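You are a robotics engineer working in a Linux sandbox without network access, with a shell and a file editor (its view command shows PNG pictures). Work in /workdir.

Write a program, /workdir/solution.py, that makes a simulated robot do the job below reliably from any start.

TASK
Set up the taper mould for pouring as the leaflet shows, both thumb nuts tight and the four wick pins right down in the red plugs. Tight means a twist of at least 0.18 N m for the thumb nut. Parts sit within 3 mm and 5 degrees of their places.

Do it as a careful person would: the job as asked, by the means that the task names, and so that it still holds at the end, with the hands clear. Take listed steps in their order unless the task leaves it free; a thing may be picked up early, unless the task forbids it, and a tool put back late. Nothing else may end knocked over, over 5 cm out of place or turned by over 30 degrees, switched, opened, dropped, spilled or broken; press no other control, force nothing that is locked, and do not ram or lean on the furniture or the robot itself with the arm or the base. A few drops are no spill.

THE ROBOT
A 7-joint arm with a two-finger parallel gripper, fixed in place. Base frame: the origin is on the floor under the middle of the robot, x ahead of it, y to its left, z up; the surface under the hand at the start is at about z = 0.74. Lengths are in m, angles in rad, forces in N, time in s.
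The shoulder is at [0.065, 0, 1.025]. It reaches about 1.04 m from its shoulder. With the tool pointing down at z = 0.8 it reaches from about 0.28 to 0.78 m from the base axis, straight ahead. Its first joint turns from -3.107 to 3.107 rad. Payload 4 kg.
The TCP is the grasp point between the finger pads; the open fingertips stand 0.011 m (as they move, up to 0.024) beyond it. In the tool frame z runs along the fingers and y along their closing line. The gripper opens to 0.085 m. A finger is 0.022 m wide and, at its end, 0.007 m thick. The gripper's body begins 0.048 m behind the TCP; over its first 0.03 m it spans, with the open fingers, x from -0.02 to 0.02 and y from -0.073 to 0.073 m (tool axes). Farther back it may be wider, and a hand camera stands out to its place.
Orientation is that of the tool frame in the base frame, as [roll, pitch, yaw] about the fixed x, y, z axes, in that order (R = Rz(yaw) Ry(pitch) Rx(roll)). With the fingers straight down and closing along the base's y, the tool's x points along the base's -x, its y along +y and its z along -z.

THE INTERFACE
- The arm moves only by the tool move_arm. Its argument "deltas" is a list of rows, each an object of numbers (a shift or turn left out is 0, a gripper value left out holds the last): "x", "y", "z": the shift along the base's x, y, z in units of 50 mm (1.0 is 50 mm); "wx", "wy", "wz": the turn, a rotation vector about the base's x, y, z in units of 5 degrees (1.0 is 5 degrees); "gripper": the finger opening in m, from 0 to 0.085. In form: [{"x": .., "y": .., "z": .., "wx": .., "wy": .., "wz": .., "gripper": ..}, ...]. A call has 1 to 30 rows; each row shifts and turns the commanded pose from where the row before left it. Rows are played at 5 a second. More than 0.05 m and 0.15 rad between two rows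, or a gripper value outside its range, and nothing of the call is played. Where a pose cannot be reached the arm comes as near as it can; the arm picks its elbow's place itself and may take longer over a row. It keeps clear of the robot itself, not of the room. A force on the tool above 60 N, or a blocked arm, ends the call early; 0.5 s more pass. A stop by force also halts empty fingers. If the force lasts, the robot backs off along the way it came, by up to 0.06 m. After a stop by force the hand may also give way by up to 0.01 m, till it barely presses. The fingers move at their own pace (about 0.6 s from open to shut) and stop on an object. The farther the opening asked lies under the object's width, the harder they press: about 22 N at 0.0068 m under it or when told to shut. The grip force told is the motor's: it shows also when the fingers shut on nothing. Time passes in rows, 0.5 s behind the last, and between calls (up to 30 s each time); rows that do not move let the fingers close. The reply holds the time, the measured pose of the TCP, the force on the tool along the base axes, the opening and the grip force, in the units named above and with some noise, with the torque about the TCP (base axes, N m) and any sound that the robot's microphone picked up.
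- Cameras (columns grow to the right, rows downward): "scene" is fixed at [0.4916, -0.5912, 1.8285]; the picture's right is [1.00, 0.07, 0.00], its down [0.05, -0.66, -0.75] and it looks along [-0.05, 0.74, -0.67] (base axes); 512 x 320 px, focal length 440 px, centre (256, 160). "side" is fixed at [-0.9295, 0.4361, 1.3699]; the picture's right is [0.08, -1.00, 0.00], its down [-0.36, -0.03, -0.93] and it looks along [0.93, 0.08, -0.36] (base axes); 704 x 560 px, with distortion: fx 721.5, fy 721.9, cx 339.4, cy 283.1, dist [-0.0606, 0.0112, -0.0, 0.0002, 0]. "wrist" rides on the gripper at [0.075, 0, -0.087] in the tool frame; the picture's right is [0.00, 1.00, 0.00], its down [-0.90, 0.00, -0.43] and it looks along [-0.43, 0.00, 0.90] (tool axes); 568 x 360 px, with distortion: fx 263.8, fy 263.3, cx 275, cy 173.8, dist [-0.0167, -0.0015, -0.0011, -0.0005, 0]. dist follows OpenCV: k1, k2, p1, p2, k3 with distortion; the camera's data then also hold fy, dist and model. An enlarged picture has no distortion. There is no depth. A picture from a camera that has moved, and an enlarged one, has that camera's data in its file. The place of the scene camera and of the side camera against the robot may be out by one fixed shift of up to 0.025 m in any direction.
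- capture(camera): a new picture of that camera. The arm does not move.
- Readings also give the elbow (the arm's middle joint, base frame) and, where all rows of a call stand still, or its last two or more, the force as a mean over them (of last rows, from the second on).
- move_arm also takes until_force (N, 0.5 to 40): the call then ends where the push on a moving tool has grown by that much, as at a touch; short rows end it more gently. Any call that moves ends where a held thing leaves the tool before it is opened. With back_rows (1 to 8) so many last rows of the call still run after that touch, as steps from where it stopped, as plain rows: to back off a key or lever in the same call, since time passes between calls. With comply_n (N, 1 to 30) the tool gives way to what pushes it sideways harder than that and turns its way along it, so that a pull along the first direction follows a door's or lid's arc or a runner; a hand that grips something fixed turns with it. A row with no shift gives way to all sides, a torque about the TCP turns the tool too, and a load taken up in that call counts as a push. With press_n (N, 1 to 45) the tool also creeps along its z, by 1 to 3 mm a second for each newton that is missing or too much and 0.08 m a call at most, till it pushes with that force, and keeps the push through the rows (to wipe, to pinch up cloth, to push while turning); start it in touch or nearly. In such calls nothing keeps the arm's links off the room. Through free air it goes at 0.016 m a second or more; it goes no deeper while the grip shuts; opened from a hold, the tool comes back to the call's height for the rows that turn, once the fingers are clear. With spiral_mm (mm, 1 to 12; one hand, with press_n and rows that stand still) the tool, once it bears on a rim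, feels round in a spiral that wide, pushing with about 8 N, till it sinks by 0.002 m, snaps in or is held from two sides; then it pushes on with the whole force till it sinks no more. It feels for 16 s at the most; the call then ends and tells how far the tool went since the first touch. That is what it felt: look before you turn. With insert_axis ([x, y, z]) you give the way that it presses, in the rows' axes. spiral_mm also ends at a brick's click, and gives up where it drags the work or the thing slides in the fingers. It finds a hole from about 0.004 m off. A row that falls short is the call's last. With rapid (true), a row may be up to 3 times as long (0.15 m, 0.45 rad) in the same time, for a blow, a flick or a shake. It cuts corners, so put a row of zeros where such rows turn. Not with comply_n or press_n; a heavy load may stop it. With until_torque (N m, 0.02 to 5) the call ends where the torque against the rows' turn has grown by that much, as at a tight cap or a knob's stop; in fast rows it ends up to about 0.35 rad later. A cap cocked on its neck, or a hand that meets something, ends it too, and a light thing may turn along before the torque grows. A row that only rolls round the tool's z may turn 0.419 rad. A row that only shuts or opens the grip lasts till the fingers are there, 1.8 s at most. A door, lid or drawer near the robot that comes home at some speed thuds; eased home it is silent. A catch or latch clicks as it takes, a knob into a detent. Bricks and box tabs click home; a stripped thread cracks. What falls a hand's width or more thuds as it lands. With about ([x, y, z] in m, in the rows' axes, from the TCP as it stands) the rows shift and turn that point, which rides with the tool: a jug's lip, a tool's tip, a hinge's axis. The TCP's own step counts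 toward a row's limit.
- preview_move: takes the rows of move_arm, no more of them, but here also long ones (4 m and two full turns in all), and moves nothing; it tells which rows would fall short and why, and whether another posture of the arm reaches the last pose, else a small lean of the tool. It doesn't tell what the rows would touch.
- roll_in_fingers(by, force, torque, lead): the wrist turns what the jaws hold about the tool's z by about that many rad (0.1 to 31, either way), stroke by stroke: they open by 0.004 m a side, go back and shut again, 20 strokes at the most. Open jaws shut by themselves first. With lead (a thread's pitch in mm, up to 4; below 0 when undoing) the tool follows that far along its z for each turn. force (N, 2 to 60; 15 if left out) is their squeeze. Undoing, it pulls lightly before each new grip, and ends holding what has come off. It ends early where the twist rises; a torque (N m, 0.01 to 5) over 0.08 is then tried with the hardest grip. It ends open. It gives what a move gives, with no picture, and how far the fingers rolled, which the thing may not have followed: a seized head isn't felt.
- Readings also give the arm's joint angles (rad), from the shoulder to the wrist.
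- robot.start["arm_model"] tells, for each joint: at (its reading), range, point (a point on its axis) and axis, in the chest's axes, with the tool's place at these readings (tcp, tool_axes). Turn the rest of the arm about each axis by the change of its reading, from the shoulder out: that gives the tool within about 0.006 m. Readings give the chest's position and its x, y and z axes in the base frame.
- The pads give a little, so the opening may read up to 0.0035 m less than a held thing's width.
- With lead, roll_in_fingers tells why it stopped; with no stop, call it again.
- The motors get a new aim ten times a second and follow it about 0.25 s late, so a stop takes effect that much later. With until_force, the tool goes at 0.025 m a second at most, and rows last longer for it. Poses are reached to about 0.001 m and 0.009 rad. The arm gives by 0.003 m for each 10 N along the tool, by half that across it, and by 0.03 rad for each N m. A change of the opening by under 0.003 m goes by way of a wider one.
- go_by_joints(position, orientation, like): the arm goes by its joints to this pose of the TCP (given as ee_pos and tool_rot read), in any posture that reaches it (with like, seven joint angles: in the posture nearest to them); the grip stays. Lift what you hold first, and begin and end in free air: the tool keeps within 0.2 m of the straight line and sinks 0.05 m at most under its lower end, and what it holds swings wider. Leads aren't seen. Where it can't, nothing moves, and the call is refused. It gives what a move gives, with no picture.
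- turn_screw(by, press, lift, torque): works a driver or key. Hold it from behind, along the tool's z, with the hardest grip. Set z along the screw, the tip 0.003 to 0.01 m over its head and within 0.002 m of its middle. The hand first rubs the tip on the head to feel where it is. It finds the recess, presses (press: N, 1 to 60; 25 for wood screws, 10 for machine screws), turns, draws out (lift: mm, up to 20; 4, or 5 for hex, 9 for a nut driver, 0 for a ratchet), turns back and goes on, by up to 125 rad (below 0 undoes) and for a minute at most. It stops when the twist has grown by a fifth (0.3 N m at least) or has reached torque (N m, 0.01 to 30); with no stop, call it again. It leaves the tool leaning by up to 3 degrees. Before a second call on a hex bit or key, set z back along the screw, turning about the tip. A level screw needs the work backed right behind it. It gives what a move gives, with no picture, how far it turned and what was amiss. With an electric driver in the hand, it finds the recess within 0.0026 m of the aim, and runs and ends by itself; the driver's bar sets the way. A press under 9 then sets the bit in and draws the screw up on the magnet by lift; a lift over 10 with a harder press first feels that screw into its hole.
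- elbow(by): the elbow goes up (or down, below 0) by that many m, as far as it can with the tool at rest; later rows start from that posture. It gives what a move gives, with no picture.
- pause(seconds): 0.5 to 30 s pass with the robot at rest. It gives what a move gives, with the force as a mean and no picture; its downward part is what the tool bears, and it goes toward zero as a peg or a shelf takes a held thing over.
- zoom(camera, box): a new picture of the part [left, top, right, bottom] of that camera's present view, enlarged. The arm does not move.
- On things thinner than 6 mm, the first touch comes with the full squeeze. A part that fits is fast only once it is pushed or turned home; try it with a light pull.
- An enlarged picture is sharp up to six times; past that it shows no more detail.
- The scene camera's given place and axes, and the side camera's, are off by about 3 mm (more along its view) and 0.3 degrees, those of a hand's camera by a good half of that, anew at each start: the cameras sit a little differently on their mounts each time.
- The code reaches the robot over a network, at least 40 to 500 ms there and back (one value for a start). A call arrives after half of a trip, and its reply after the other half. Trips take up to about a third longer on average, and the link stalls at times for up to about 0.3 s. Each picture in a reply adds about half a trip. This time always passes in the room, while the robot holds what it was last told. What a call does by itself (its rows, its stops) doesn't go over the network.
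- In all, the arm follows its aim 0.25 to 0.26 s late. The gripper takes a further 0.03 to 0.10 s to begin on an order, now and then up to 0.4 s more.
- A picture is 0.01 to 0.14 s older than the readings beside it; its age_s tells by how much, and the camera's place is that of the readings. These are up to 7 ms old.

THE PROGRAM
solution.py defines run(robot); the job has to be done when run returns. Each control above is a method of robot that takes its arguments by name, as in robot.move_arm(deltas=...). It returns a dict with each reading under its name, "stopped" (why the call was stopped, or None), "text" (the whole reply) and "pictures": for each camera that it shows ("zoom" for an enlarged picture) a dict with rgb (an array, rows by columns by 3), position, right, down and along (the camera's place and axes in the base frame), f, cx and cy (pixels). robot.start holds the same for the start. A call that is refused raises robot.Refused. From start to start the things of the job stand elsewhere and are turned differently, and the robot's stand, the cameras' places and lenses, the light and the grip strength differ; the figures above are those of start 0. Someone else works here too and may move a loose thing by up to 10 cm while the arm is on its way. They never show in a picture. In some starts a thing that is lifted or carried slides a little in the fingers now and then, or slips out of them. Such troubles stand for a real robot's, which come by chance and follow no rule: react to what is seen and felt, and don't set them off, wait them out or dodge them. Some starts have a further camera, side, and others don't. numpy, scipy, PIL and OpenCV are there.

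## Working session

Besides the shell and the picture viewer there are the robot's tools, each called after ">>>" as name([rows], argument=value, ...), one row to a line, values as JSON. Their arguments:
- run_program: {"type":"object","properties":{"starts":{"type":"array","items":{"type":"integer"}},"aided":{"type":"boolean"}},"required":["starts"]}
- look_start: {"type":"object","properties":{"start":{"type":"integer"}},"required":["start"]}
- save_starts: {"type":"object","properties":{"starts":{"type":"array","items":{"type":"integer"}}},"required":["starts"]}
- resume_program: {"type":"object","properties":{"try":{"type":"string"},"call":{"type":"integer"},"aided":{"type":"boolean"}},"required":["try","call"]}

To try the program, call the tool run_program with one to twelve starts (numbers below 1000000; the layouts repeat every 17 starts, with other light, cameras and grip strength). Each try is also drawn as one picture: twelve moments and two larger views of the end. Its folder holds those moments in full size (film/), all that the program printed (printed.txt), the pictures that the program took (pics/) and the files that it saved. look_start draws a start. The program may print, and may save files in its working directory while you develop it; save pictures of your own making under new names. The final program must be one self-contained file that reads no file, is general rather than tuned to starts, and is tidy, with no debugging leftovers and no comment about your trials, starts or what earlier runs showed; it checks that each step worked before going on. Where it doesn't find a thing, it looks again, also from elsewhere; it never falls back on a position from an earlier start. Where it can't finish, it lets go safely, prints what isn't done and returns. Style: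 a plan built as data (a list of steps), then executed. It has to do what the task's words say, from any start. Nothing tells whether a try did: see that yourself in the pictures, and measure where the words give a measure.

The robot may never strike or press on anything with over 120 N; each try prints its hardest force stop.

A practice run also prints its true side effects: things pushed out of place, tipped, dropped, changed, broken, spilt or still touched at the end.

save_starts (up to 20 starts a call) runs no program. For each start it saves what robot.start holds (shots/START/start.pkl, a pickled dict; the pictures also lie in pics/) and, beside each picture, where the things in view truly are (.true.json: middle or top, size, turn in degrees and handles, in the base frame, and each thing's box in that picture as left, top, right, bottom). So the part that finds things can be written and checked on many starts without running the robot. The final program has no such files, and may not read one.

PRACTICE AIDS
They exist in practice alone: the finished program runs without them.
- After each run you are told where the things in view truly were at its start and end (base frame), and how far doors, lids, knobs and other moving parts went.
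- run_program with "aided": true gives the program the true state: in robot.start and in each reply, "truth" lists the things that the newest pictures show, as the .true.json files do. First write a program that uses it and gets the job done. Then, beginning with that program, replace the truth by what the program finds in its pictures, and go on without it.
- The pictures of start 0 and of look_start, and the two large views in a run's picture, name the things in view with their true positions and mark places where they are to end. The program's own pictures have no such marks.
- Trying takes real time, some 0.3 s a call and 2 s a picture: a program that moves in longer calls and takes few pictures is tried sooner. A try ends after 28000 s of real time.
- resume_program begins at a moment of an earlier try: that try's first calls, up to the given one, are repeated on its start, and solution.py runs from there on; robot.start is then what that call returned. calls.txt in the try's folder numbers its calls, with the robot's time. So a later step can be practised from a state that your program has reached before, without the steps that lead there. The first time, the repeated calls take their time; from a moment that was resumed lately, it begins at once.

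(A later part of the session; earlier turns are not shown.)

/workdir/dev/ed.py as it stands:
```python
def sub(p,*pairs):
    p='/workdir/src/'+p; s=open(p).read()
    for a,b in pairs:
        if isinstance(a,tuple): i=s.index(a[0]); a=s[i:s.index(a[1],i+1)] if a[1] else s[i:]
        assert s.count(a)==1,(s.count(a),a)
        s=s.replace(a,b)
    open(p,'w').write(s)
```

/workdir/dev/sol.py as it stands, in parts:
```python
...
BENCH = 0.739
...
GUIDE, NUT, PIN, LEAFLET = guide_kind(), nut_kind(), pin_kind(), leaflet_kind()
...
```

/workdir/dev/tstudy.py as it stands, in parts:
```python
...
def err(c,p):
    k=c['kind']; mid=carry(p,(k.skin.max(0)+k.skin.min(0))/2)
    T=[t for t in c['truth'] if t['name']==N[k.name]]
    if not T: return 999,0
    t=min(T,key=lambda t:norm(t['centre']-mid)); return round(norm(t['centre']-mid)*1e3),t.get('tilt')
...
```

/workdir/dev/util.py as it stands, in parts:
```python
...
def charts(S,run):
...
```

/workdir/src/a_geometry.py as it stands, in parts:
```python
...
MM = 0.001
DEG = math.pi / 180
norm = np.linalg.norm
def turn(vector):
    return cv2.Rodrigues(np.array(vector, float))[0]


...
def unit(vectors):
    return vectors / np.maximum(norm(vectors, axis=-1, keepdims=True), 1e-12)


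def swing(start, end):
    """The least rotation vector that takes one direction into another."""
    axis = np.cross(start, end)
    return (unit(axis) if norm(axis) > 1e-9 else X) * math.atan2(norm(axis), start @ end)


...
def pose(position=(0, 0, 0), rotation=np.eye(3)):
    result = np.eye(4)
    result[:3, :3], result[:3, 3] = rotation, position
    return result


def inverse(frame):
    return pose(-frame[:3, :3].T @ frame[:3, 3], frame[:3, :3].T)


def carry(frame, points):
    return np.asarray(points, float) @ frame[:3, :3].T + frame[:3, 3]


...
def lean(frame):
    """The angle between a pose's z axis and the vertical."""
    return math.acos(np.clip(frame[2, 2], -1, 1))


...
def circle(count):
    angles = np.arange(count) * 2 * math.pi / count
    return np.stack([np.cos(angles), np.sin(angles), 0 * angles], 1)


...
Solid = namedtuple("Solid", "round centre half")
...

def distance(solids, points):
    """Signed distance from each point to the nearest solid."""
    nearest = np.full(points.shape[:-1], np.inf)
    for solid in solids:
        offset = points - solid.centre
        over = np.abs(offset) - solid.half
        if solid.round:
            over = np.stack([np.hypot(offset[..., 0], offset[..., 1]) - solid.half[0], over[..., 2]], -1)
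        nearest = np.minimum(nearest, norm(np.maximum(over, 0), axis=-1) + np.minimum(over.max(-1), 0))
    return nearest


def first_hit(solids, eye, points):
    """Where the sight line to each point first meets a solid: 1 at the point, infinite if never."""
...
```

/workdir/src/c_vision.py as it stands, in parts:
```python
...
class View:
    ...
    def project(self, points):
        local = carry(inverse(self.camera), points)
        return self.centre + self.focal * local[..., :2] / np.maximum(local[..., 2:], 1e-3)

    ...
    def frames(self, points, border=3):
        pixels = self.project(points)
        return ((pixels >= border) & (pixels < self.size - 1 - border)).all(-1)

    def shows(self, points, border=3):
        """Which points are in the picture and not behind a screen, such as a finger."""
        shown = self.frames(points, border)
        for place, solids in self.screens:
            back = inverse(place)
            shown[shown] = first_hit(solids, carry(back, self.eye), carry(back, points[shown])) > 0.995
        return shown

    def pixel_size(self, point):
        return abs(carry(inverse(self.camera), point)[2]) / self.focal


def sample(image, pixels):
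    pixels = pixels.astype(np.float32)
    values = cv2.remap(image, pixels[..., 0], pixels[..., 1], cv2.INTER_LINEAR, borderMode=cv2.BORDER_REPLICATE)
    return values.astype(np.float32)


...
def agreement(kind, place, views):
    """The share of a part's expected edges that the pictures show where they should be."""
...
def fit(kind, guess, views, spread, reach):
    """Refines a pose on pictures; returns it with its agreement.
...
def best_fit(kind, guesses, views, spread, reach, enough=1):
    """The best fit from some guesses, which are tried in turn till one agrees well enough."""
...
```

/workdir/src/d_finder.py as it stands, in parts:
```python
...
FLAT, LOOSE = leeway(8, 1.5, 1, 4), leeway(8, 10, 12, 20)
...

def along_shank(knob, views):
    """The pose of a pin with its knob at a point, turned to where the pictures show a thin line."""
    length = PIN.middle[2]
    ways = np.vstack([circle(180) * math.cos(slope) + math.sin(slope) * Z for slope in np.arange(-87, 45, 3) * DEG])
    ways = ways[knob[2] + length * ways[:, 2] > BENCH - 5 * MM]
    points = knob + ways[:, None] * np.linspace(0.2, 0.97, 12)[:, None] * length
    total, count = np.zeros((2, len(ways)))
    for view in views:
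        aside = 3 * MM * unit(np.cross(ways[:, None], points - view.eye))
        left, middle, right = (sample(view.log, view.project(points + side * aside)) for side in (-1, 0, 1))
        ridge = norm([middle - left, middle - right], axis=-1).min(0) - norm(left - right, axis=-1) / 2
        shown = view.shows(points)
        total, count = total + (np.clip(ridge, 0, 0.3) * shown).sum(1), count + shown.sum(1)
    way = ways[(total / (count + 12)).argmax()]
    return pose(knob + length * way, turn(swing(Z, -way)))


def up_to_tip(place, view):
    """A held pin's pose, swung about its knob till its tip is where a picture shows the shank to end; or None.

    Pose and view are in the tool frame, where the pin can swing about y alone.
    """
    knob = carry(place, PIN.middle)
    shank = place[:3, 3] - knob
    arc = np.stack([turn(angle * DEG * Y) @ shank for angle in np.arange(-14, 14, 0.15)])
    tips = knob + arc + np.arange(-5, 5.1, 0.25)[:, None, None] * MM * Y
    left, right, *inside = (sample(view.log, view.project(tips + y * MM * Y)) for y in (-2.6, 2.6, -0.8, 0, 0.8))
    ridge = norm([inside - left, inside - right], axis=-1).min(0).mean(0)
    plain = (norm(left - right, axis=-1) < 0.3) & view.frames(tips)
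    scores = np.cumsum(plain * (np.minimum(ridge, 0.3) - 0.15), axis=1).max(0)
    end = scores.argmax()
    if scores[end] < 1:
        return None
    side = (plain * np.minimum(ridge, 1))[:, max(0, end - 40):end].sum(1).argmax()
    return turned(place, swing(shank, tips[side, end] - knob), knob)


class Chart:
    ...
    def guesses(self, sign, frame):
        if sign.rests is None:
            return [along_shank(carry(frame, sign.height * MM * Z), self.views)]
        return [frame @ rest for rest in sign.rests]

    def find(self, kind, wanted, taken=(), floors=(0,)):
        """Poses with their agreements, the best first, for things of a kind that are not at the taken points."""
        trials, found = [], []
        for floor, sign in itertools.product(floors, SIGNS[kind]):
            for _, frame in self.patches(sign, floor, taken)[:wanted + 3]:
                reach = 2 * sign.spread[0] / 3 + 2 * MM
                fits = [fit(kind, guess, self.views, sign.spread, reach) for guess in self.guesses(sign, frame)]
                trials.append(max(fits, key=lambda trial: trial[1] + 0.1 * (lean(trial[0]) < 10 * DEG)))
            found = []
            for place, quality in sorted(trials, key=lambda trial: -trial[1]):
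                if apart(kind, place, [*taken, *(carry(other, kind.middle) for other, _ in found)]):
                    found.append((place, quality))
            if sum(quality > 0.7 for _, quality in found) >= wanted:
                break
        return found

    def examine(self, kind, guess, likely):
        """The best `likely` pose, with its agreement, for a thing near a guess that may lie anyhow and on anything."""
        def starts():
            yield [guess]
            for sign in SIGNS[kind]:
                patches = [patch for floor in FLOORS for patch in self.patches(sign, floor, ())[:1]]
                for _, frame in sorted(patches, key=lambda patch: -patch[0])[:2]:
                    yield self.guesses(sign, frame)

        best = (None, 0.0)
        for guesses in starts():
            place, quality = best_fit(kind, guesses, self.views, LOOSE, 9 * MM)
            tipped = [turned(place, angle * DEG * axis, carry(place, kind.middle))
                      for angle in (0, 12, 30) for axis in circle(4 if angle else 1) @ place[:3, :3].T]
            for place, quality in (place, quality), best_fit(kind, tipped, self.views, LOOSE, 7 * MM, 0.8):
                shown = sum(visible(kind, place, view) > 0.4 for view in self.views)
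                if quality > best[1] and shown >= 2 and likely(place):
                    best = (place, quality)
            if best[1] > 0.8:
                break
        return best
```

```bash
pkill -f fake.py; cd /workdir; cp -r src /tmp/src_019; cd dev && python3 - <<'E'
from ed import sub
sub('a_geometry.py',
('''def distance(solids, points):''','''def bounds(solids):
    """The box round some solids."""
    low = np.min([solid.centre - solid.half for solid in solids], axis=0)
    high = np.max([solid.centre + solid.half for solid in solids], axis=0)
    return Solid(False, (low + high) / 2, (high - low) / 2)


def distance(solids, points):'''))
sub('c_vision.py',
(('        shown = self.frames(points, border)\n','    def pixel_size'),
'''        shown, rays = self.frames(points, border), unit(points - self.eye)
        for place, solids in self.screens:
            box, back = bounds(solids), inverse(place)
            toward = carry(place, box.centre) - self.eye
            outside = toward @ toward - box.half @ box.half
            near = shown & (rays @ toward > (math.sqrt(outside) if outside > 0 else -1))
            if near.any():
                shown[near] = first_hit(solids, carry(back, self.eye), carry(back, points[near])) > 0.995
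        return shown

'''))
sub('d_finder.py',
(('def along_shank(knob, views):','def up_to_tip'),
'''def thin_lines(knob, ways, views):
    """How plainly the pictures show a thin line along each of some ways from a knob, and how much of it is in view."""
    points = knob + ways[:, None] * np.linspace(0.1, 0.97, 12)[:, None] * PIN.middle[2]
    total, count = np.zeros((2, len(ways)))
    for view in views:
        if view.frames(points).any():
            aside = 3 * MM * unit(np.cross(ways[:, None], points - view.eye))
            left, middle, right = (sample(view.log, view.project(points + side * aside)) for side in (-1, 0, 1))
            ridge = norm([middle - left, middle - right], axis=-1).min(0) - norm(left - right, axis=-1) / 2
            shown = view.shows(points)
            total, count = total + (np.clip(ridge / 0.25, 0, 1) * shown).sum(1), count + shown.sum(1)
    return total, count


def along_shank(knob, views):
    """The pose of a pin with its knob at a point, turned to where the pictures show its shank."""
    length = PIN.middle[2]
    ways = np.vstack([circle(180) * math.cos(slope) + math.sin(slope) * Z for slope in np.arange(-87, 45, 3) * DEG])
    ways = ways[knob[2] + length * ways[:, 2] > BENCH - 5 * MM]
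    total, count = thin_lines(knob, ways, views)
    way = ways[(total / (count + 12)).argmax()]
    return pose(knob + length * way, turn(swing(Z, -way)))


def rated(kind, place, quality, views):
    """A fit's pose and its agreement. A pin is judged by its shank as well, as any dark spot may pass for a knob."""
    if kind is not PIN:
        return place, quality
    total, count = thin_lines(carry(place, PIN.middle), -place[None, :3, 2], views)
    return place, (quality + (total[0] + 4 * quality) / (count[0] + 4)) / 2


'''),
('''                fits = [fit(kind, guess, self.views, sign.spread, reach) for guess in self.guesses(sign, frame)]
''','''                fits = [rated(kind, *fit(kind, guess, self.views, sign.spread, reach), self.views)
                        for guess in self.guesses(sign, frame)]
'''),
('''            for place, quality in (place, quality), best_fit(kind, tipped, self.views, LOOSE, 7 * MM, 0.8):
''','''            for trial in (place, quality), best_fit(kind, tipped, self.views, LOOSE, 7 * MM, 0.8):
                place, quality = rated(kind, *trial, self.views)
'''))
E
cat > /tmp/t10.py <<'E'
import sys; sys.path.insert(0,'/workdir/dev')
from tstudy import *
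for run in sorted(glob.glob('/workdir/runs/01[79]_*')):
    run=os.path.basename(run)
    for i,c in enumerate(charts(S,run)):
        if c['kind'] is not PIN or run[:3]=='017' and (c['name']!='find' or i>12): continue
        R=[c['result']] if c['name']=='examine' else c['result'][:4]
        V=c['views'](); o=[]
        for p,q in R:
            if p is None: continue
            t,n=thin_lines(carry(p,PIN.middle),-p[None,:3,2],V); o.append('e%d l%.0f q%.2f s%.2f/%d'%(err(c,p)[0],lean(p)/DEG,q,t[0]/max(n[0],1),n[0]))
        print(run[-3:],i,c['name'][:2],' | '.join(o),flush=True)
E
cd /workdir; timeout 500 python3 /tmp/t10.py
```

```text
103 7 fi e4 l1 q0.85 s0.66/54 | e3 l1 q0.82 s0.64/53 | e4 l1 q0.81 s0.70/72 | e4 l1 q0.72 s0.43/60
103 10 fi e6 l82 q0.92 s0.87/72 | e2 l89 q0.89 s0.87/92 | e180 l128 q0.46 s0.15/48 | e193 l0 q0.41 s0.01/31
104 7 fi e4 l1 q0.76 s0.48/72 | e4 l1 q0.68 s0.52/72 | e5 l1 q0.68 s0.42/55 | e3 l1 q0.49 s0.37/75
104 11 fi e3 l85 q0.81 s0.55/40 | e2 l89 q0.80 s0.09/95 | e29 l132 q0.48 s0.27/26 | e66 l130 q0.46 s0.10/69
105 7 fi e4 l1 q0.93 s0.48/72 | e3 l1 q0.86 s0.42/72 | e3 l1 q0.85 s0.60/72 | e3 l1 q0.73 s0.41/72
105 8 fi e1 l88 q0.88 s0.83/87 | e12 l100 q0.81 s0.48/54 | e13 l77 q0.62 s0.80/84 | e221 l42 q0.62 s0.35/12
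105 12 fi e87 l123 q0.78 s0.17/33 | e115 l0 q0.45 s0.00/46 | e82 l111 q0.34 s0.28/61 | e155 l123 q0.33 s0.13/28
106 7 fi e3 l1 q0.86 s0.61/66 | e3 l1 q0.83 s0.60/52 | e3 l1 q0.82 s0.73/48 | e3 l1 q0.71 s0.57/64
106 8 fi e18 l108 q0.82 s0.59/76 | e122 l100 q0.35 s0.28/72 | e104 l0 q0.35 s0.01/54 | e72 l0 q0.33 s0.02/76
106 10 fi e5 l85 q0.97 s0.92/83 | e5 l85 q0.96 s0.91/76 | e115 l1 q0.49 s0.03/42 | e72 l1 q0.42 s0.03/58
107 10 fi e4 l1 q0.82 s0.40/72 | e4 l1 q0.68 s0.46/69 | e5 l1 q0.65 s0.53/57 | e4 l1 q0.55 s0.58/72
111 7 fi e4 l1 q0.88 s0.63/48 | e3 l1 q0.86 s0.56/56 | e2 l1 q0.83 s0.65/72 | e3 l1 q0.82 s0.61/52
111 10 fi e5 l85 q0.91 s0.97/96 | e114 l116 q0.70 s0.25/26 | e99 l120 q0.68 s0.28/24 | e119 l19 q0.58 s0.06/24
113 7 fi e3 l1 q0.88 s0.67/48 | e3 l1 q0.83 s0.58/72 | e4 l1 q0.80 s0.62/66 | e3 l1 q0.78 s0.57/54
113 10 fi e3 l86 q0.94 s0.82/98 | e73 l0 q0.46 s0.02/48 | e35 l0 q0.46 s0.00/42 | e34 l1 q0.43 s0.07/48
114 7 fi e4 l1 q0.85 s0.44/72 | e4 l1 q0.85 s0.65/67 | e4 l1 q0.72 s0.63/60 | e4 l1 q0.62 s0.39/68
114 11 fi e2 l86 q0.97 s0.76/31 | e2 l87 q0.94 s0.72/95 | e92 l111 q0.68 s0.00/28 | e71 l1 q0.47 s0.10/48
115 7 fi e4 l1 q0.88 s0.71/72 | e3 l1 q0.87 s0.62/68 | e4 l1 q0.83 s0.68/56 | e4 l1 q0.72 s0.50/60
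115 8 fi e13 l75 q1.00 s1.00/8 | e3 l85 q0.98 s1.00/84 | e54 l123 q0.53 s0.17/32 | e80 l114 q0.46 s0.14/34
115 11 fi e1 l90 q0.98 s1.00/54 | e12 l100 q0.84 s0.98/72 | e76 l0 q0.56 s0.66/40 | e138 l120 q0.36 s0.17/16
116 7 fi e3 l1 q0.89 s0.64/48 | e3 l1 q0.79 s0.39/66 | e4 l1 q0.77 s0.62/68 | e2 l1 q0.76 s0.54/72
117 9 fi e4 l1 q0.92 s0.43/72 | e3 l1 q0.87 s0.53/72 | e3 l1 q0.81 s0.63/69 | e3 l1 q0.72 s0.38/64
118 7 fi e4 l1 q0.82 s0.37/72 | e3 l1 q0.69 s0.59/60 | e2 l1 q0.64 s0.58/68 | e3 l1 q0.64 s0.44/72
118 11 fi e3 l1 q0.65 s0.44/68 | e502 l73 q0.47 s0.35/57 | e507 l90 q0.42 s0.35/57 | e230 l0 q0.39 s0.15/6
120 7 fi e2 l1 q0.76 s0.53/56 | e4 l1 q0.76 s0.50/64 | e3 l0 q0.73 s0.58/72 | e2 l1 q0.71 s0.63/54
121 7 fi e2 l1 q0.93 s0.41/72 | e2 l1 q0.81 s0.46/72 | e3 l1 q0.71 s0.51/54 | e3 l1 q0.70 s0.44/74
121 14 fi e1 l107 q0.95 s0.79/72 | e55 l132 q0.51 s0.14/46 | e32 l0 q0.43 s0.00/52 | e28 l0 q0.41 s0.11/48
121 15 ex e0 l106 q0.93 s0.86/48
122 8 fi e2 l1 q0.68 s0.40/72 | e2 l1 q0.65 s0.38/72 | e3 l0 q0.64 s0.19/72 | e3 l1 q0.62 s0.32/68
122 9 ex e7 l6 q0.58 s0.28/48
122 10 ex e2 l1 q0.60 s0.57/48
122 11 ex e558 l125 q0.42 s0.17/35
122 12 ex e512 l116 q0.47 s0.19/37
122 13 ex e420 l123 q0.45 s0.09/28
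122 14 ex e346 l108 q0.22 s0.00/13
122 15 fi e3 l1 q0.74 s0.18/72 | e3 l1 q0.63 s0.49/66 | e12 l3 q0.52 s0.44/58 | e11 l3 q0.50 s0.26/72
122 16 ex e2 l2 q0.53 s0.40/48
122 17 ex e1 l2 q0.65 s0.53/48
122 18 ex e2 l1 q0.75 s0.60/41
123 7 fi e3 l1 q0.81 s0.61/66 | e3 l1 q0.73 s0.61/55 | e3 l1 q0.71 s0.60/48 | e3 l1 q0.70 s0.50/63
124 10 fi e2 l1 q0.95 s0.42/72 | e3 l1 q0.78 s0.47/69 | e2 l1 q0.78 s0.41/72 | e2 l1 q0.72 s0.50/60
124 15 fi e82 l125 q0.45 s0.04/48 | e43 l82 q0.41 s0.10/62 | e263 l0 q0.41 s0.05/17 | e44 l80 q0.37 s0.40/54
124 16 ex e80 l8 q0.59 s0.00/0
124 17 ex e43 l84 q0.38 s0.08/21
124 18 ex e37 l83 q0.52 s0.09/21
124 19 fi e304 l94 q0.47 s0.07/20 | e53 l16 q0.39 s0.34/56 | e124 l1 q0.38 s0.05/42 | e60 l6 q0.37 s0.20/72
124 20 ex e355 l89 q0.35 s0.08/47
124 21 ex e33 l87 q0.51 s0.27/23
124 22 ex e69 l4 q0.50 s0.00/0
124 23 fi e305 l102 q0.50 s0.06/19 | e619 l0 q0.47 s0.02/24 | e497 l35 q0.46 s0.51/13 | e36 l41 q0.44 s0.36/52
124 24 ex e357 l89 q0.29 s0.13/47
124 25 ex e349 l31 q0.30 s0.06/16
124 26 ex e92 l28 q0.54 s0.00/9
125 7 fi e3 l1 q0.89 s0.69/48 | e2 l1 q0.83 s0.54/70 | e3 l1 q0.76 s0.59/64 | e2 l1 q0.68 s0.48/56
125 8 fi e71 l0 q0.37 s0.02/70 | e76 l0 q0.36 s0.04/70 | e36 l0 q0.36 s0.13/89 | e72 l1 q0.34 s0.01/72
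125 9 ex e65 l20 q0.47 s0.06/37
125 10 ex e3 l74 q0.74 s0.53/35
125 11 fi e6 l1 q0.55 s0.03/62 | e71 l0 q0.39 s0.01/69 | e87 l27 q0.36 s0.18/66 | e78 l122 q0.35 s0.09/45
125 12 ex e2 l3 q0.78 s0.78/6
126 7 fi e2 l1 q0.91 s0.70/72 | e3 l1 q0.84 s0.71/48 | e3 l1 q0.81 s0.62/58 | e3 l0 q0.77 s0.74/51
127 11 fi e3 l1 q0.60 s0.19/72 | e3 l2 q0.52 s0.26/72 | e2 l1 q0.49 s0.32/72 | e3 l1 q0.48 s0.36/62
127 12 ex e5 l3 q0.76 s0.37/48
127 13 ex e2 l1 q0.66 s0.47/48
127 14 ex e2 l1 q0.71 s0.52/48
127 15 ex e2 l1 q0.64 s0.52/48
127 18 fi e28 l120 q0.70 s0.39/68 | e7 l74 q0.54 s0.35/69 | e1 l1 q0.52 s0.06/48 | e71 l110 q0.46 s0.00/42
127 19 ex e2 l88 q0.73 s0.67/45
127 20 ex e2 l78 q0.21 s0.31/41
127 21 ex e4 l2 q0.66 s0.00/2
127 22 fi e28 l121 q0.71 s0.38/70 | e22 l20 q0.61 s0.18/33 | e71 l0 q0.51 s0.11/50 | e78 l98 q0.40 s0.11/55
127 23 ex e2 l88 q0.63 s0.66/44
127 24 ex e2 l1 q0.68 s0.50/2
127 25 ex e99 l100 q0.68 s0.01/29
128 7 fi e3 l1 q0.84 s0.71/48 | e2 l1 q0.83 s0.65/54 | e3 l1 q0.81 s0.78/50 | e2 l0 q0.80 s0.55/72
129 9 fi e3 l1 q0.87 s0.63/58 | e3 l1 q0.87 s0.71/48 | e3 l1 q0.83 s0.62/52 | e3 l1 q0.69 s0.52/72
131 7 fi e2 l1 q0.90 s0.50/72 | e2 l1 q0.84 s0.57/64 | e3 l1 q0.77 s0.56/60 | e3 l1 q0.68 s0.43/70
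134 8 fi e3 l1 q0.90 s0.35/72 | e2 l1 q0.86 s0.67/72 | e3 l1 q0.77 s0.69/68 | e4 l1 q0.67 s0.40/66
```

```bash
cd /workdir && wc -l src/*.py && cat src/a_geometry.py src/b_parts.py
```

```text
  166 src/a_geometry.py
  109 src/b_parts.py
  238 src/c_vision.py
  248 src/d_finder.py
  207 src/e_arm.py
  223 src/f_planner.py
  204 src/g_scene.py
  588 src/h_job.py
 1983 total
"""Sets up the taper mould: plugs, tubes, pouring head, pin guide, thumb nuts and wick pins.

The hand camera finds every part by fitting a model of its edges to pictures. Each part is looked at
before it is gripped and again in the fingers, is set in by feel, and is checked in its seat.
"""
import copy
import functools
import itertools
import math
from collections import namedtuple
from dataclasses import dataclass

import cv2
import numpy as np
from scipy import ndimage
from scipy.spatial import cKDTree
from scipy.spatial.transform import Rotation

# ---------------------------------------------------------------------------------------------------
# Poses and solids (metres and radians; a pose is a 4 x 4 matrix)
# ---------------------------------------------------------------------------------------------------

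X, Y, Z = np.eye(3)
MM = 0.001
DEG = math.pi / 180
norm = np.linalg.norm


def turn(vector):
    return cv2.Rodrigues(np.array(vector, float))[0]


def turn_between(start, end):
    """The rotation vector, in outer axes, that leads from one pose's orientation to another's."""
    return Rotation.from_matrix(end[:3, :3] @ start[:3, :3].T).as_rotvec()


def unit(vectors):
    return vectors / np.maximum(norm(vectors, axis=-1, keepdims=True), 1e-12)


def swing(start, end):
    """The least rotation vector that takes one direction into another."""
    axis = np.cross(start, end)
    return (unit(axis) if norm(axis) > 1e-9 else X) * math.atan2(norm(axis), start @ end)


def wrap(angle):
    return (angle + math.pi) % (2 * math.pi) - math.pi


def pose(position=(0, 0, 0), rotation=np.eye(3)):
    result = np.eye(4)
    result[:3, :3], result[:3, 3] = rotation, position
    return result


def inverse(frame):
    return pose(-frame[:3, :3].T @ frame[:3, 3], frame[:3, :3].T)


def carry(frame, points):
    return np.asarray(points, float) @ frame[:3, :3].T + frame[:3, 3]


def shifted(frame, shift):
    return pose(frame[:3, 3] + shift, frame[:3, :3])


def turned(frame, vector, pivot):
    rotation = turn(vector)
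    return pose(pivot + rotation @ (frame[:3, 3] - pivot), rotation @ frame[:3, :3])


def lean(frame):
    """The angle between a pose's z axis and the vertical."""
    return math.acos(np.clip(frame[2, 2], -1, 1))


def both(*values):
    return [0] + [side * value for value in values for side in (-1, 1)]


def circle(count):
    angles = np.arange(count) * 2 * math.pi / count
    return np.stack([np.cos(angles), np.sin(angles), 0 * angles], 1)


def spaced(start, end, step):
    return np.linspace(start, end, max(2, math.ceil(norm(np.subtract(end, start)) / step) + 1))


def off_line(points, start, end, begin=0.0):
    """How near some points come to the straight line between two others, from a share of its length on."""
    shares = np.clip((points - start) @ (end - start) / norm(end - start) ** 2, begin, 1)
    return norm(points - start - shares[:, None] * (end - start), axis=1).min(initial=1)


Solid = namedtuple("Solid", "round centre half")


def block(xs, ys, zs):
    """A box from its spans in mm; a single number stands for a span to both sides."""
    spans = np.array([(-s, s) if np.isscalar(s) else sorted(s) for s in (xs, ys, zs)]) * MM
    return Solid(False, spans.mean(1), (spans[:, 1] - spans[:, 0]) / 2)


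def drum(radius, zs, x=0):
    """A cylinder along z, in mm."""
    return block((x - radius, x + radius), radius, zs)._replace(round=True)


def bounds(solids):
    """The box round some solids."""
    low = np.min([solid.centre - solid.half for solid in solids], axis=0)
    high = np.max([solid.centre + solid.half for solid in solids], axis=0)
    return Solid(False, (low + high) / 2, (high - low) / 2)


def distance(solids, points):
    """Signed distance from each point to the nearest solid."""
    nearest = np.full(points.shape[:-1], np.inf)
    for solid in solids:
        offset = points - solid.centre
        over = np.abs(offset) - solid.half
        if solid.round:
            over = np.stack([np.hypot(offset[..., 0], offset[..., 1]) - solid.half[0], over[..., 2]], -1)
        nearest = np.minimum(nearest, norm(np.maximum(over, 0), axis=-1) + np.minimum(over.max(-1), 0))
    return nearest


def first_hit(solids, eye, points):
    """Where the sight line to each point first meets a solid: 1 at the point, infinite if never."""
    rays = points - eye
    rays = np.where(np.abs(rays) < 1e-12, 1e-12, rays)
    first = np.full(points.shape[:-1], np.inf)
    for solid in solids:
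        start = eye - solid.centre
        low, high = (-solid.half - start) / rays, (solid.half - start) / rays
        enter, leave = np.minimum(low, high).max(-1), np.maximum(low, high).min(-1)
        if solid.round:
            a, b = (rays[..., :2] ** 2).sum(-1), rays[..., :2] @ start[:2]
            square = b * b - a * (start[:2] @ start[:2] - solid.half[0] ** 2)
            root = np.sqrt(np.maximum(square, 0))
            enter = np.maximum(enter, (-b - root) / a)
            leave = np.where(square > 0, np.minimum(leave, (root - b) / a), -np.inf)
        first = np.where((enter < leave) & (enter > 0), np.minimum(first, enter), first)
    return first


def skin(solids, step):
    """Points spread over the surfaces of solids."""
    points = []
    for solid in solids:
        if solid.round:
            radius, height = solid.half[0], solid.half[2]
            rim = circle(max(4, math.ceil(2 * math.pi * radius / step))) * radius
            local = [rim + z * Z for z in spaced(-height, height, step)]
            local = np.vstack(local + [rim / 2 + height * Z, rim / 2 - height * Z])
        else:
            local = np.stack(np.meshgrid(*[spaced(-h, h, step) for h in solid.half]), -1).reshape(-1, 3)
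            local = local[(np.abs(local) > solid.half - 1e-9).any(1)]
        points.append(local + solid.centre)
    return np.vstack(points)


# ---------------------------------------------------------------------------------------------------
# The parts (sizes in mm; each has its origin under its middle and z up as it sits in the mould)
# ---------------------------------------------------------------------------------------------------

BENCH = 0.739
SOCKETS = (-23, 23, -69, 69)
STUDS = (-115, 115)
PITCH = 1 * MM

# A tone weighs the logarithms of red, green and blue so that one material stands out from its
# surroundings. "any" takes whatever change of colour there is.
TONES = {
    "red": (1.4, -1.4, 0), "unred": (-1.4, 1.4, 0), "green": (-1, 1, 0), "brown": (1, -1, 0),
    "blue": (-0.7, 0, 0.7), "gold": (-0.3, 1.7, -1.4), "pale": (-0.3, 0, 1.3), "dull": (0.3, 0, -1.3),
    "dark": (-0.8, 0, 0), "shaded": (-0.4, -0.5, -0.4), "any": (0, 0, 0),
}

Outline = namedtuple("Outline", "solids tone weight", defaults=(1.0,))
Loop = namedtuple("Loop", "points along tone facing weight mirror", defaults=(1, 1.0, False))


def ring(radius, z, tone, x=0, **more):
    """A round edge on a face that looks up (or down); the tone is higher inside.

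    A face that is a `mirror` has its tone only while it shows the ceiling.
    """
    rim = circle(min(48, max(14, round(4 * radius))))
    return Loop((rim * radius + x * X + z * Z) * MM, np.cross(Z, rim), tone, **more)


def border(half_x, half_y, z, tone):
    """A rectangular edge on a face that looks up; the tone is higher inside."""
    corners = np.array([(sx * half_x, sy * half_y, z) for sx, sy in ((1, 1), (-1, 1), (-1, -1), (1, -1))]) * MM
    sides = [spaced(a, b, 4 * MM)[1:-1] for a, b in zip(corners, np.roll(corners, -1, 0))]
    return Loop(np.vstack(sides), np.vstack([np.tile(unit(s[1] - s[0]), (len(s), 1)) for s in sides]), tone)


@dataclass(eq=False)
class Kind:
    """A sort of thing: its shape, and the edges that it shows."""
    name: str
    count: int
    solids: list
    outlines: list
    loops: list = ()
    reversible: bool = False

    def __post_init__(self):
        self.round = self.solids[0].round
        self.corners = skin(self.solids, 25 * MM)
        self.step = np.clip(np.ptp(self.corners, axis=0).max() / 40, 2 * MM, 12 * MM)
        self.skin = skin(self.solids, max(5 * MM, self.step))
        self.middle = self.solids[0].centre
        self.half_length, self.width = self.solids[0].half[:2] * (1, 2)


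def base_kind():
    slab = block(134.9, 40, (2.2, 17.9))
    return Kind("base", 1, [slab] + [drum(3, (17, 154), x) for x in STUDS], [Outline([slab], "blue")],
                [ring(15.1, 16.2, "shaded", x, weight=0.3) for x in SOCKETS])


def plug_kind():
    solids = [drum(14.4, (0.5, 14)), drum(9.5, (14, 20.5)), drum(8.4, (20.5, 23.8))]
    return Kind("plug", 4, solids, [Outline(solids, "red")], [ring(7.27, 23.8, "shaded", weight=0.4)])


def tube_kind():
    wall = [drum(12.8, (0, 90))]
    rims = [ring(radius, z, tone, facing=facing, mirror=True) for radius, tone in ((12.74, "pale"), (9.74, "dull"))
            for z, facing in ((0, -1), (90, 1))]
    return Kind("tube", 4, wall, [Outline(wall, "any", 0.25)], rims, reversible=True)


def head_kind():
    solids = [block(132, 24, (0, 8))] + [block(*spans, (0, 24)) for side in (-1, 1) for spans in
                                         ((132, (21 * side, 24 * side)), ((96 * side, 132 * side), 24))]
    loops = [border(95.7, 20.9, 24, "shaded")] + [ring(3.4, 24, "shaded", x) for x in STUDS]
    loops += [ring(9.08, 7.5, "brown", x, weight=0.5) for x in SOCKETS]
    loops += [ring(14, 0, "shaded", x, facing=-1, weight=0.5) for x in SOCKETS]
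    return Kind("head", 1, solids, [Outline([block(132, 23.93, (0, 24))], "green")], loops)


def guide_kind():
    bar = [block(132, 10, (0, 8))]
    return Kind("guide", 1, bar, [Outline(bar, "pale")],
                [ring(1.7, 5.6, "dull", x) for x in SOCKETS] + [ring(3.4, 6.4, "dull", x) for x in STUDS])


def nut_kind():
    solids = [drum(13, (3.7, 14.2)), drum(7, (0, 3.7))]
    return Kind("nut", 2, solids, [Outline(solids, "gold")],
                [ring(3.35, 14.2, "shaded"), ring(3.35, 0, "shaded", facing=-1)])


def pin_kind():
    knob, shank = [drum(6.25, (115.3, 129.7)), drum(5.3, (129, 130.7))], [drum(1.45, (3, 115.3)), drum(0.7, (0, 3))]
    return Kind("pin", 4, knob + shank, [Outline(knob, "dark"), Outline(shank, "any", 0.08)])


def leaflet_kind():
    board = [block(210, (0, 310), (-2, 0))]
    return Kind("leaflet", 1, board, [Outline(board, "pale")])


BASE, PLUG, TUBE, HEAD = base_kind(), plug_kind(), tube_kind(), head_kind()
GUIDE, NUT, PIN, LEAFLET = guide_kind(), nut_kind(), pin_kind(), leaflet_kind()
```

```bash
cd /workdir && cat src/c_vision.py
```

```text
# ---------------------------------------------------------------------------------------------------
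# Pictures and the fitting of edge models
# ---------------------------------------------------------------------------------------------------


class View:
    """An undistorted picture with its camera's pose."""

    def __init__(self, picture):
        axes = np.column_stack([picture["right"], picture["down"], picture["along"]])
        self.camera = pose(picture["position"], Rotation.from_matrix(axes).as_matrix())
        self.focal, self.centre = picture["f"], np.array([picture["cx"], picture["cy"]]) - 0.5
        self.rgb = np.ascontiguousarray(picture["rgb"], np.uint8)
        self.size = np.array(self.rgb.shape[1::-1])
        self.log = np.log(cv2.GaussianBlur(self.rgb.astype(np.float32), (0, 0), 0.7) + 4)
        self.up, self.screens = Z, []

    @property
    def eye(self):
        return self.camera[:3, 3]

    def seen_from(self, frame):
        """The same picture with its camera and screens given in another frame."""
        view = copy.copy(self)
        view.camera, view.up = inverse(frame) @ self.camera, self.up @ frame[:3, :3]
        view.screens = [(inverse(frame) @ place, solids) for place, solids in self.screens]
        return view

    def behind(self, screens):
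        """The same picture with further things that hide parts of it."""
        view = copy.copy(self)
        view.screens = self.screens + screens
        return view

    def project(self, points):
        local = carry(inverse(self.camera), points)
        return self.centre + self.focal * local[..., :2] / np.maximum(local[..., 2:], 1e-3)

    def on_level(self, pixels, height):
        """The points at a height that show at these pixels."""
        flat = (np.asarray(pixels, float) - self.centre) / self.focal
        rays = np.concatenate([flat, np.ones_like(flat[..., :1])], -1) @ self.camera[:3, :3].T
        return self.eye + rays * (height - self.eye[2]) / np.minimum(rays[..., 2:], -1e-3)

    def frames(self, points, border=3):
        pixels = self.project(points)
        return ((pixels >= border) & (pixels < self.size - 1 - border)).all(-1)

    def shows(self, points, border=3):
        """Which points are in the picture and not behind a screen, such as a finger."""
        shown, rays = self.frames(points, border), unit(points - self.eye)
        for place, solids in self.screens:
            box, back = bounds(solids), inverse(place)
            toward = carry(place, box.centre) - self.eye
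            outside = toward @ toward - box.half @ box.half
            near = shown & (rays @ toward > (math.sqrt(outside) if outside > 0 else -1))
            if near.any():
                shown[near] = first_hit(solids, carry(back, self.eye), carry(back, points[near])) > 0.995
        return shown

    def pixel_size(self, point):
        return abs(carry(inverse(self.camera), point)[2]) / self.focal


def sample(image, pixels):
    pixels = pixels.astype(np.float32)
    values = cv2.remap(image, pixels[..., 0], pixels[..., 1], cv2.INTER_LINEAR, borderMode=cv2.BORDER_REPLICATE)
    return values.astype(np.float32)


def silhouette(solids, eye, step):
    """Points on the silhouette of solids, with the edge's direction and the way outward at each."""
    points, along = [], []
    for solid in solids:
        if solid.round:
            radius, height = solid.half[0], solid.half[2]
            rim = circle(max(16, math.ceil(2 * math.pi * radius / step)))
            points += [solid.centre + rim * radius + side * height * Z for side in (-1, 1)]
            along += [np.cross(Z, rim)] * 2
            toward = (eye - solid.centre) * (X + Y)
            angle = math.acos(min(1, radius / max(norm(toward), 1e-9)))
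            lines = [(turn(side * angle * Z) @ unit(toward) * radius, height * Z) for side in (-1, 1)]
        else:
            lines = [(np.roll([0, a, b], k) * solid.half, np.eye(3)[k] * solid.half)
                     for k in range(3) for a in (-1, 1) for b in (-1, 1)]
        for middle, reach in lines:
            points.append(solid.centre + spaced(middle - reach, middle + reach, step)[1:-1])
            along.append(np.tile(unit(reach), (len(points[-1]), 1)))
    points, along = np.vstack(points), np.vstack(along)
    aside = unit(np.cross(along, points - eye))
    left, right = (np.isfinite(first_hit(solids, eye, points + side * 0.2 * MM * aside)) for side in (1, -1))
    edge = left != right
    return points[edge], along[edge], np.where(left[:, None], -aside, aside)[edge]


def model_edges(kind, place, view):
    """A part's visible edges in its own frame: points, directions, ways outward, tones and weights."""
    eye, upright = carry(inverse(place), view.eye), abs(view.up @ place[:3, 2]) > 0.85
    groups = [(*silhouette(outline.solids, eye, kind.step), outline) for outline in kind.outlines]
    groups += [(loop.points, loop.along, np.cross(loop.along, Z), loop) for loop in kind.loops
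               if unit(eye - loop.points[0])[2] * loop.facing > 0.25 and (upright or not loop.mirror)]
    edges = [(points, along, outward, np.tile(TONES[look.tone], (len(points), 1)), np.full(len(points), look.weight))
             for points, along, outward, look in groups]
    edges = [np.concatenate(column) for column in zip(*edges)]
    if not kind.round:  # only a bar's short ends tell where it is along its length
        edges[4] = edges[4] * np.where(np.abs(edges[1][:, 1]) > 0.9999, 2.5, 1)
    free = first_hit(kind.solids, eye, edges[0]) > 1 - 3 * MM / norm(eye - kind.middle)
    return [column[free] for column in edges]


Match = namedtuple("Match", "points pixels normals offsets weights expected")


def match_edges(kind, place, view, reach):
    """Looks across each model edge, up to `reach` pixels away, for the edge in the picture."""
    edges = model_edges(kind, place, view)
    shown = view.shows(carry(place, edges[0] + 0.5 * MM * edges[2]))
    points, along, outward, tones, weights = (column[shown] for column in edges)
    if len(points) == 0:
        return Match(points, np.zeros((0, 2)), np.zeros((0, 2)), weights, weights, 0.0)
    pixels, ahead, outside = (view.project(carry(place, points + 0.1 * MM * way)) for way in (0, along, outward))
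    tangents = unit(ahead - pixels)
    normals = tangents[:, ::-1] * (1, -1)
    normals *= np.sign(((outside - pixels) * normals).sum(1))[:, None]

    def across(image, steps):
        line = pixels[:, None] + steps[..., None] * normals[:, None]
        return sum(sample(image, line + side * tangents[:, None]) for side in (-1, 0, 1)) / 3

    steps = np.arange(-math.ceil(reach) - 1.5, math.ceil(reach) + 2)
    profile = across(view.log, steps[None])
    change, steps = profile[:, :-3] - profile[:, 3:], steps[:-3] + 1.5
    drop = np.where(tones.any(1)[:, None], (change * tones[:, None]).sum(-1), 0.8 * norm(change, axis=-1))
    peaks = (drop >= ndimage.maximum_filter1d(drop, 3, axis=1)) * np.minimum(drop, 0.7)
    best = (peaks * (1 - 0.4 * (steps / steps[-1]) ** 2)).argmax(1)
    found = (peaks[np.arange(len(best)), best] > 0.12) & (np.abs(steps[best]) < steps[-1])

    # The share of the inner colour in the pixels across an edge places it to a fraction of a pixel.
    offsets, half = steps[best], np.clip(1.2 * MM / view.pixel_size(place[:3, 3]), 1.3, 2.5)
    for _ in range(2):
        colours = across(view.rgb, offsets[:, None] + np.linspace(-half, half, 9))
        span = colours[:, :1] - colours[:, -1:]
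        share = ((colours - colours[:, -1:]) * span).sum(-1) / ((span ** 2).sum(-1) + 1e-6)
        offsets = offsets + (np.clip(share, 0, 1).sum(1) - 4.5) * half / 4
    targets = pixels + offsets[:, None] * normals
    return Match(*(column[found] for column in (points, targets, normals, offsets, weights)), weights.sum())


def misfits(matches, place, views):
    return np.concatenate([((view.project(carry(place, match.points)) - match.pixels) * match.normals).sum(1)
                           for match, view in zip(matches, views)])


def solve(residual, matches, start, scale):
    """Robust Gauss-Newton steps for unknowns that each have a standard normal prior."""
    x, basis = start.copy(), np.eye(len(start))
    weights = np.concatenate([match.weights for match in matches])
    for _ in range(2):
        errors = residual(x)
        slopes = np.stack([(residual(x + 1e-3 * e) - errors) / 1e-3 for e in basis], 1)
        weighted = slopes.T * weights / (1 + (errors / scale) ** 2) ** 2 / scale ** 2
        x -= np.linalg.solve(weighted @ slopes + basis, weighted @ errors + x)
    return x


def agreement(kind, place, views):
    """The share of a part's expected edges that the pictures show where they should be."""
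    good = expected = 0
    for view in views:
        slack = max(1.1, 0.6 * MM / view.pixel_size(carry(place, kind.middle)))
        match = match_edges(kind, place, view, slack + 1)
        good, expected = good + match.weights[np.abs(match.offsets) < slack].sum(), expected + match.expected
    return good / max(expected, 18)


def visible(kind, place, view):
    """The share of a part's edges that a picture would show."""
    points, *_, weights = model_edges(kind, place, view)
    return weights[view.shows(carry(place, points))].sum() / max(weights.sum(), 1)


def leeway(shift, rise, tilt, spin):
    """How far a guess may be off, in mm and degrees."""
    return np.array([shift * MM, shift * MM, rise * MM, tilt * DEG, tilt * DEG, spin * DEG])


def fit(kind, guess, views, spread, reach):
    """Refines a pose on pictures; returns it with its agreement.

    `spread` is the guess's leeway, and `reach` how far from the guess edges are looked for.
    """
    pivot = carry(guess, kind.middle)
    views = [view for view in views if view.frames(carry(guess, kind.corners)).any()]
    if not views:
        return guess, 0.0

    def placed(x):
        return shifted(turned(guess, x[3:] * spread[3:], pivot), x[:3] * spread[:3])

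    x, pixels = np.zeros(6), max(3.0, reach / min(view.pixel_size(pivot) for view in views))
    for window in np.geomspace(pixels, 2.5, round(1.5 * math.log2(pixels / 2.5)) + 3):
        matches = [match_edges(kind, placed(x), view, window) for view in views]
        if sum(len(match.points) for match in matches) < 8:
            return guess, 0.0
        x = solve(lambda y: misfits(matches, placed(y), views), matches, x, 0.45 * window)
    return placed(x), agreement(kind, placed(x), views)


def best_fit(kind, guesses, views, spread, reach, enough=1):
    """The best fit from some guesses, which are tried in turn till one agrees well enough."""
    best = (None, -1)
    for guess in guesses:
        best = max(best, fit(kind, guess, views, spread, reach), key=lambda trial: trial[1])
        if best[1] >= enough:
            break
    return best


def calibrate(kind, guess, views):
    """Finds how the camera sits on its mount, and a flat part's pose, from views on all sides of it."""
    spread = np.array([3 * MM] * 3 + [0.4 * DEG] * 3 + [10 * MM, 10 * MM, 0.3 * MM, 2 * DEG])

    def unpack(x):
        x = x * spread
        mount, copies = pose(x[:3], turn(x[3:6])), [copy.copy(view) for view in views]
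        for view in copies:
            view.camera = view.camera @ mount
        return mount, shifted(turned(guess, x[9] * Z, guess[:3, 3]), x[6:9]), copies

    x = np.zeros(10)
    for window in (12, 8, 5, 3, 2, 2):
        _, place, copies = unpack(x)
        matches = [match_edges(kind, place, view, window) for view in copies]
        x = solve(lambda y: misfits(matches, *unpack(y)[1:]), matches, x, 0.4 * window)
    mount, place, copies = unpack(x)
    return mount, place, agreement(kind, place, copies)
```

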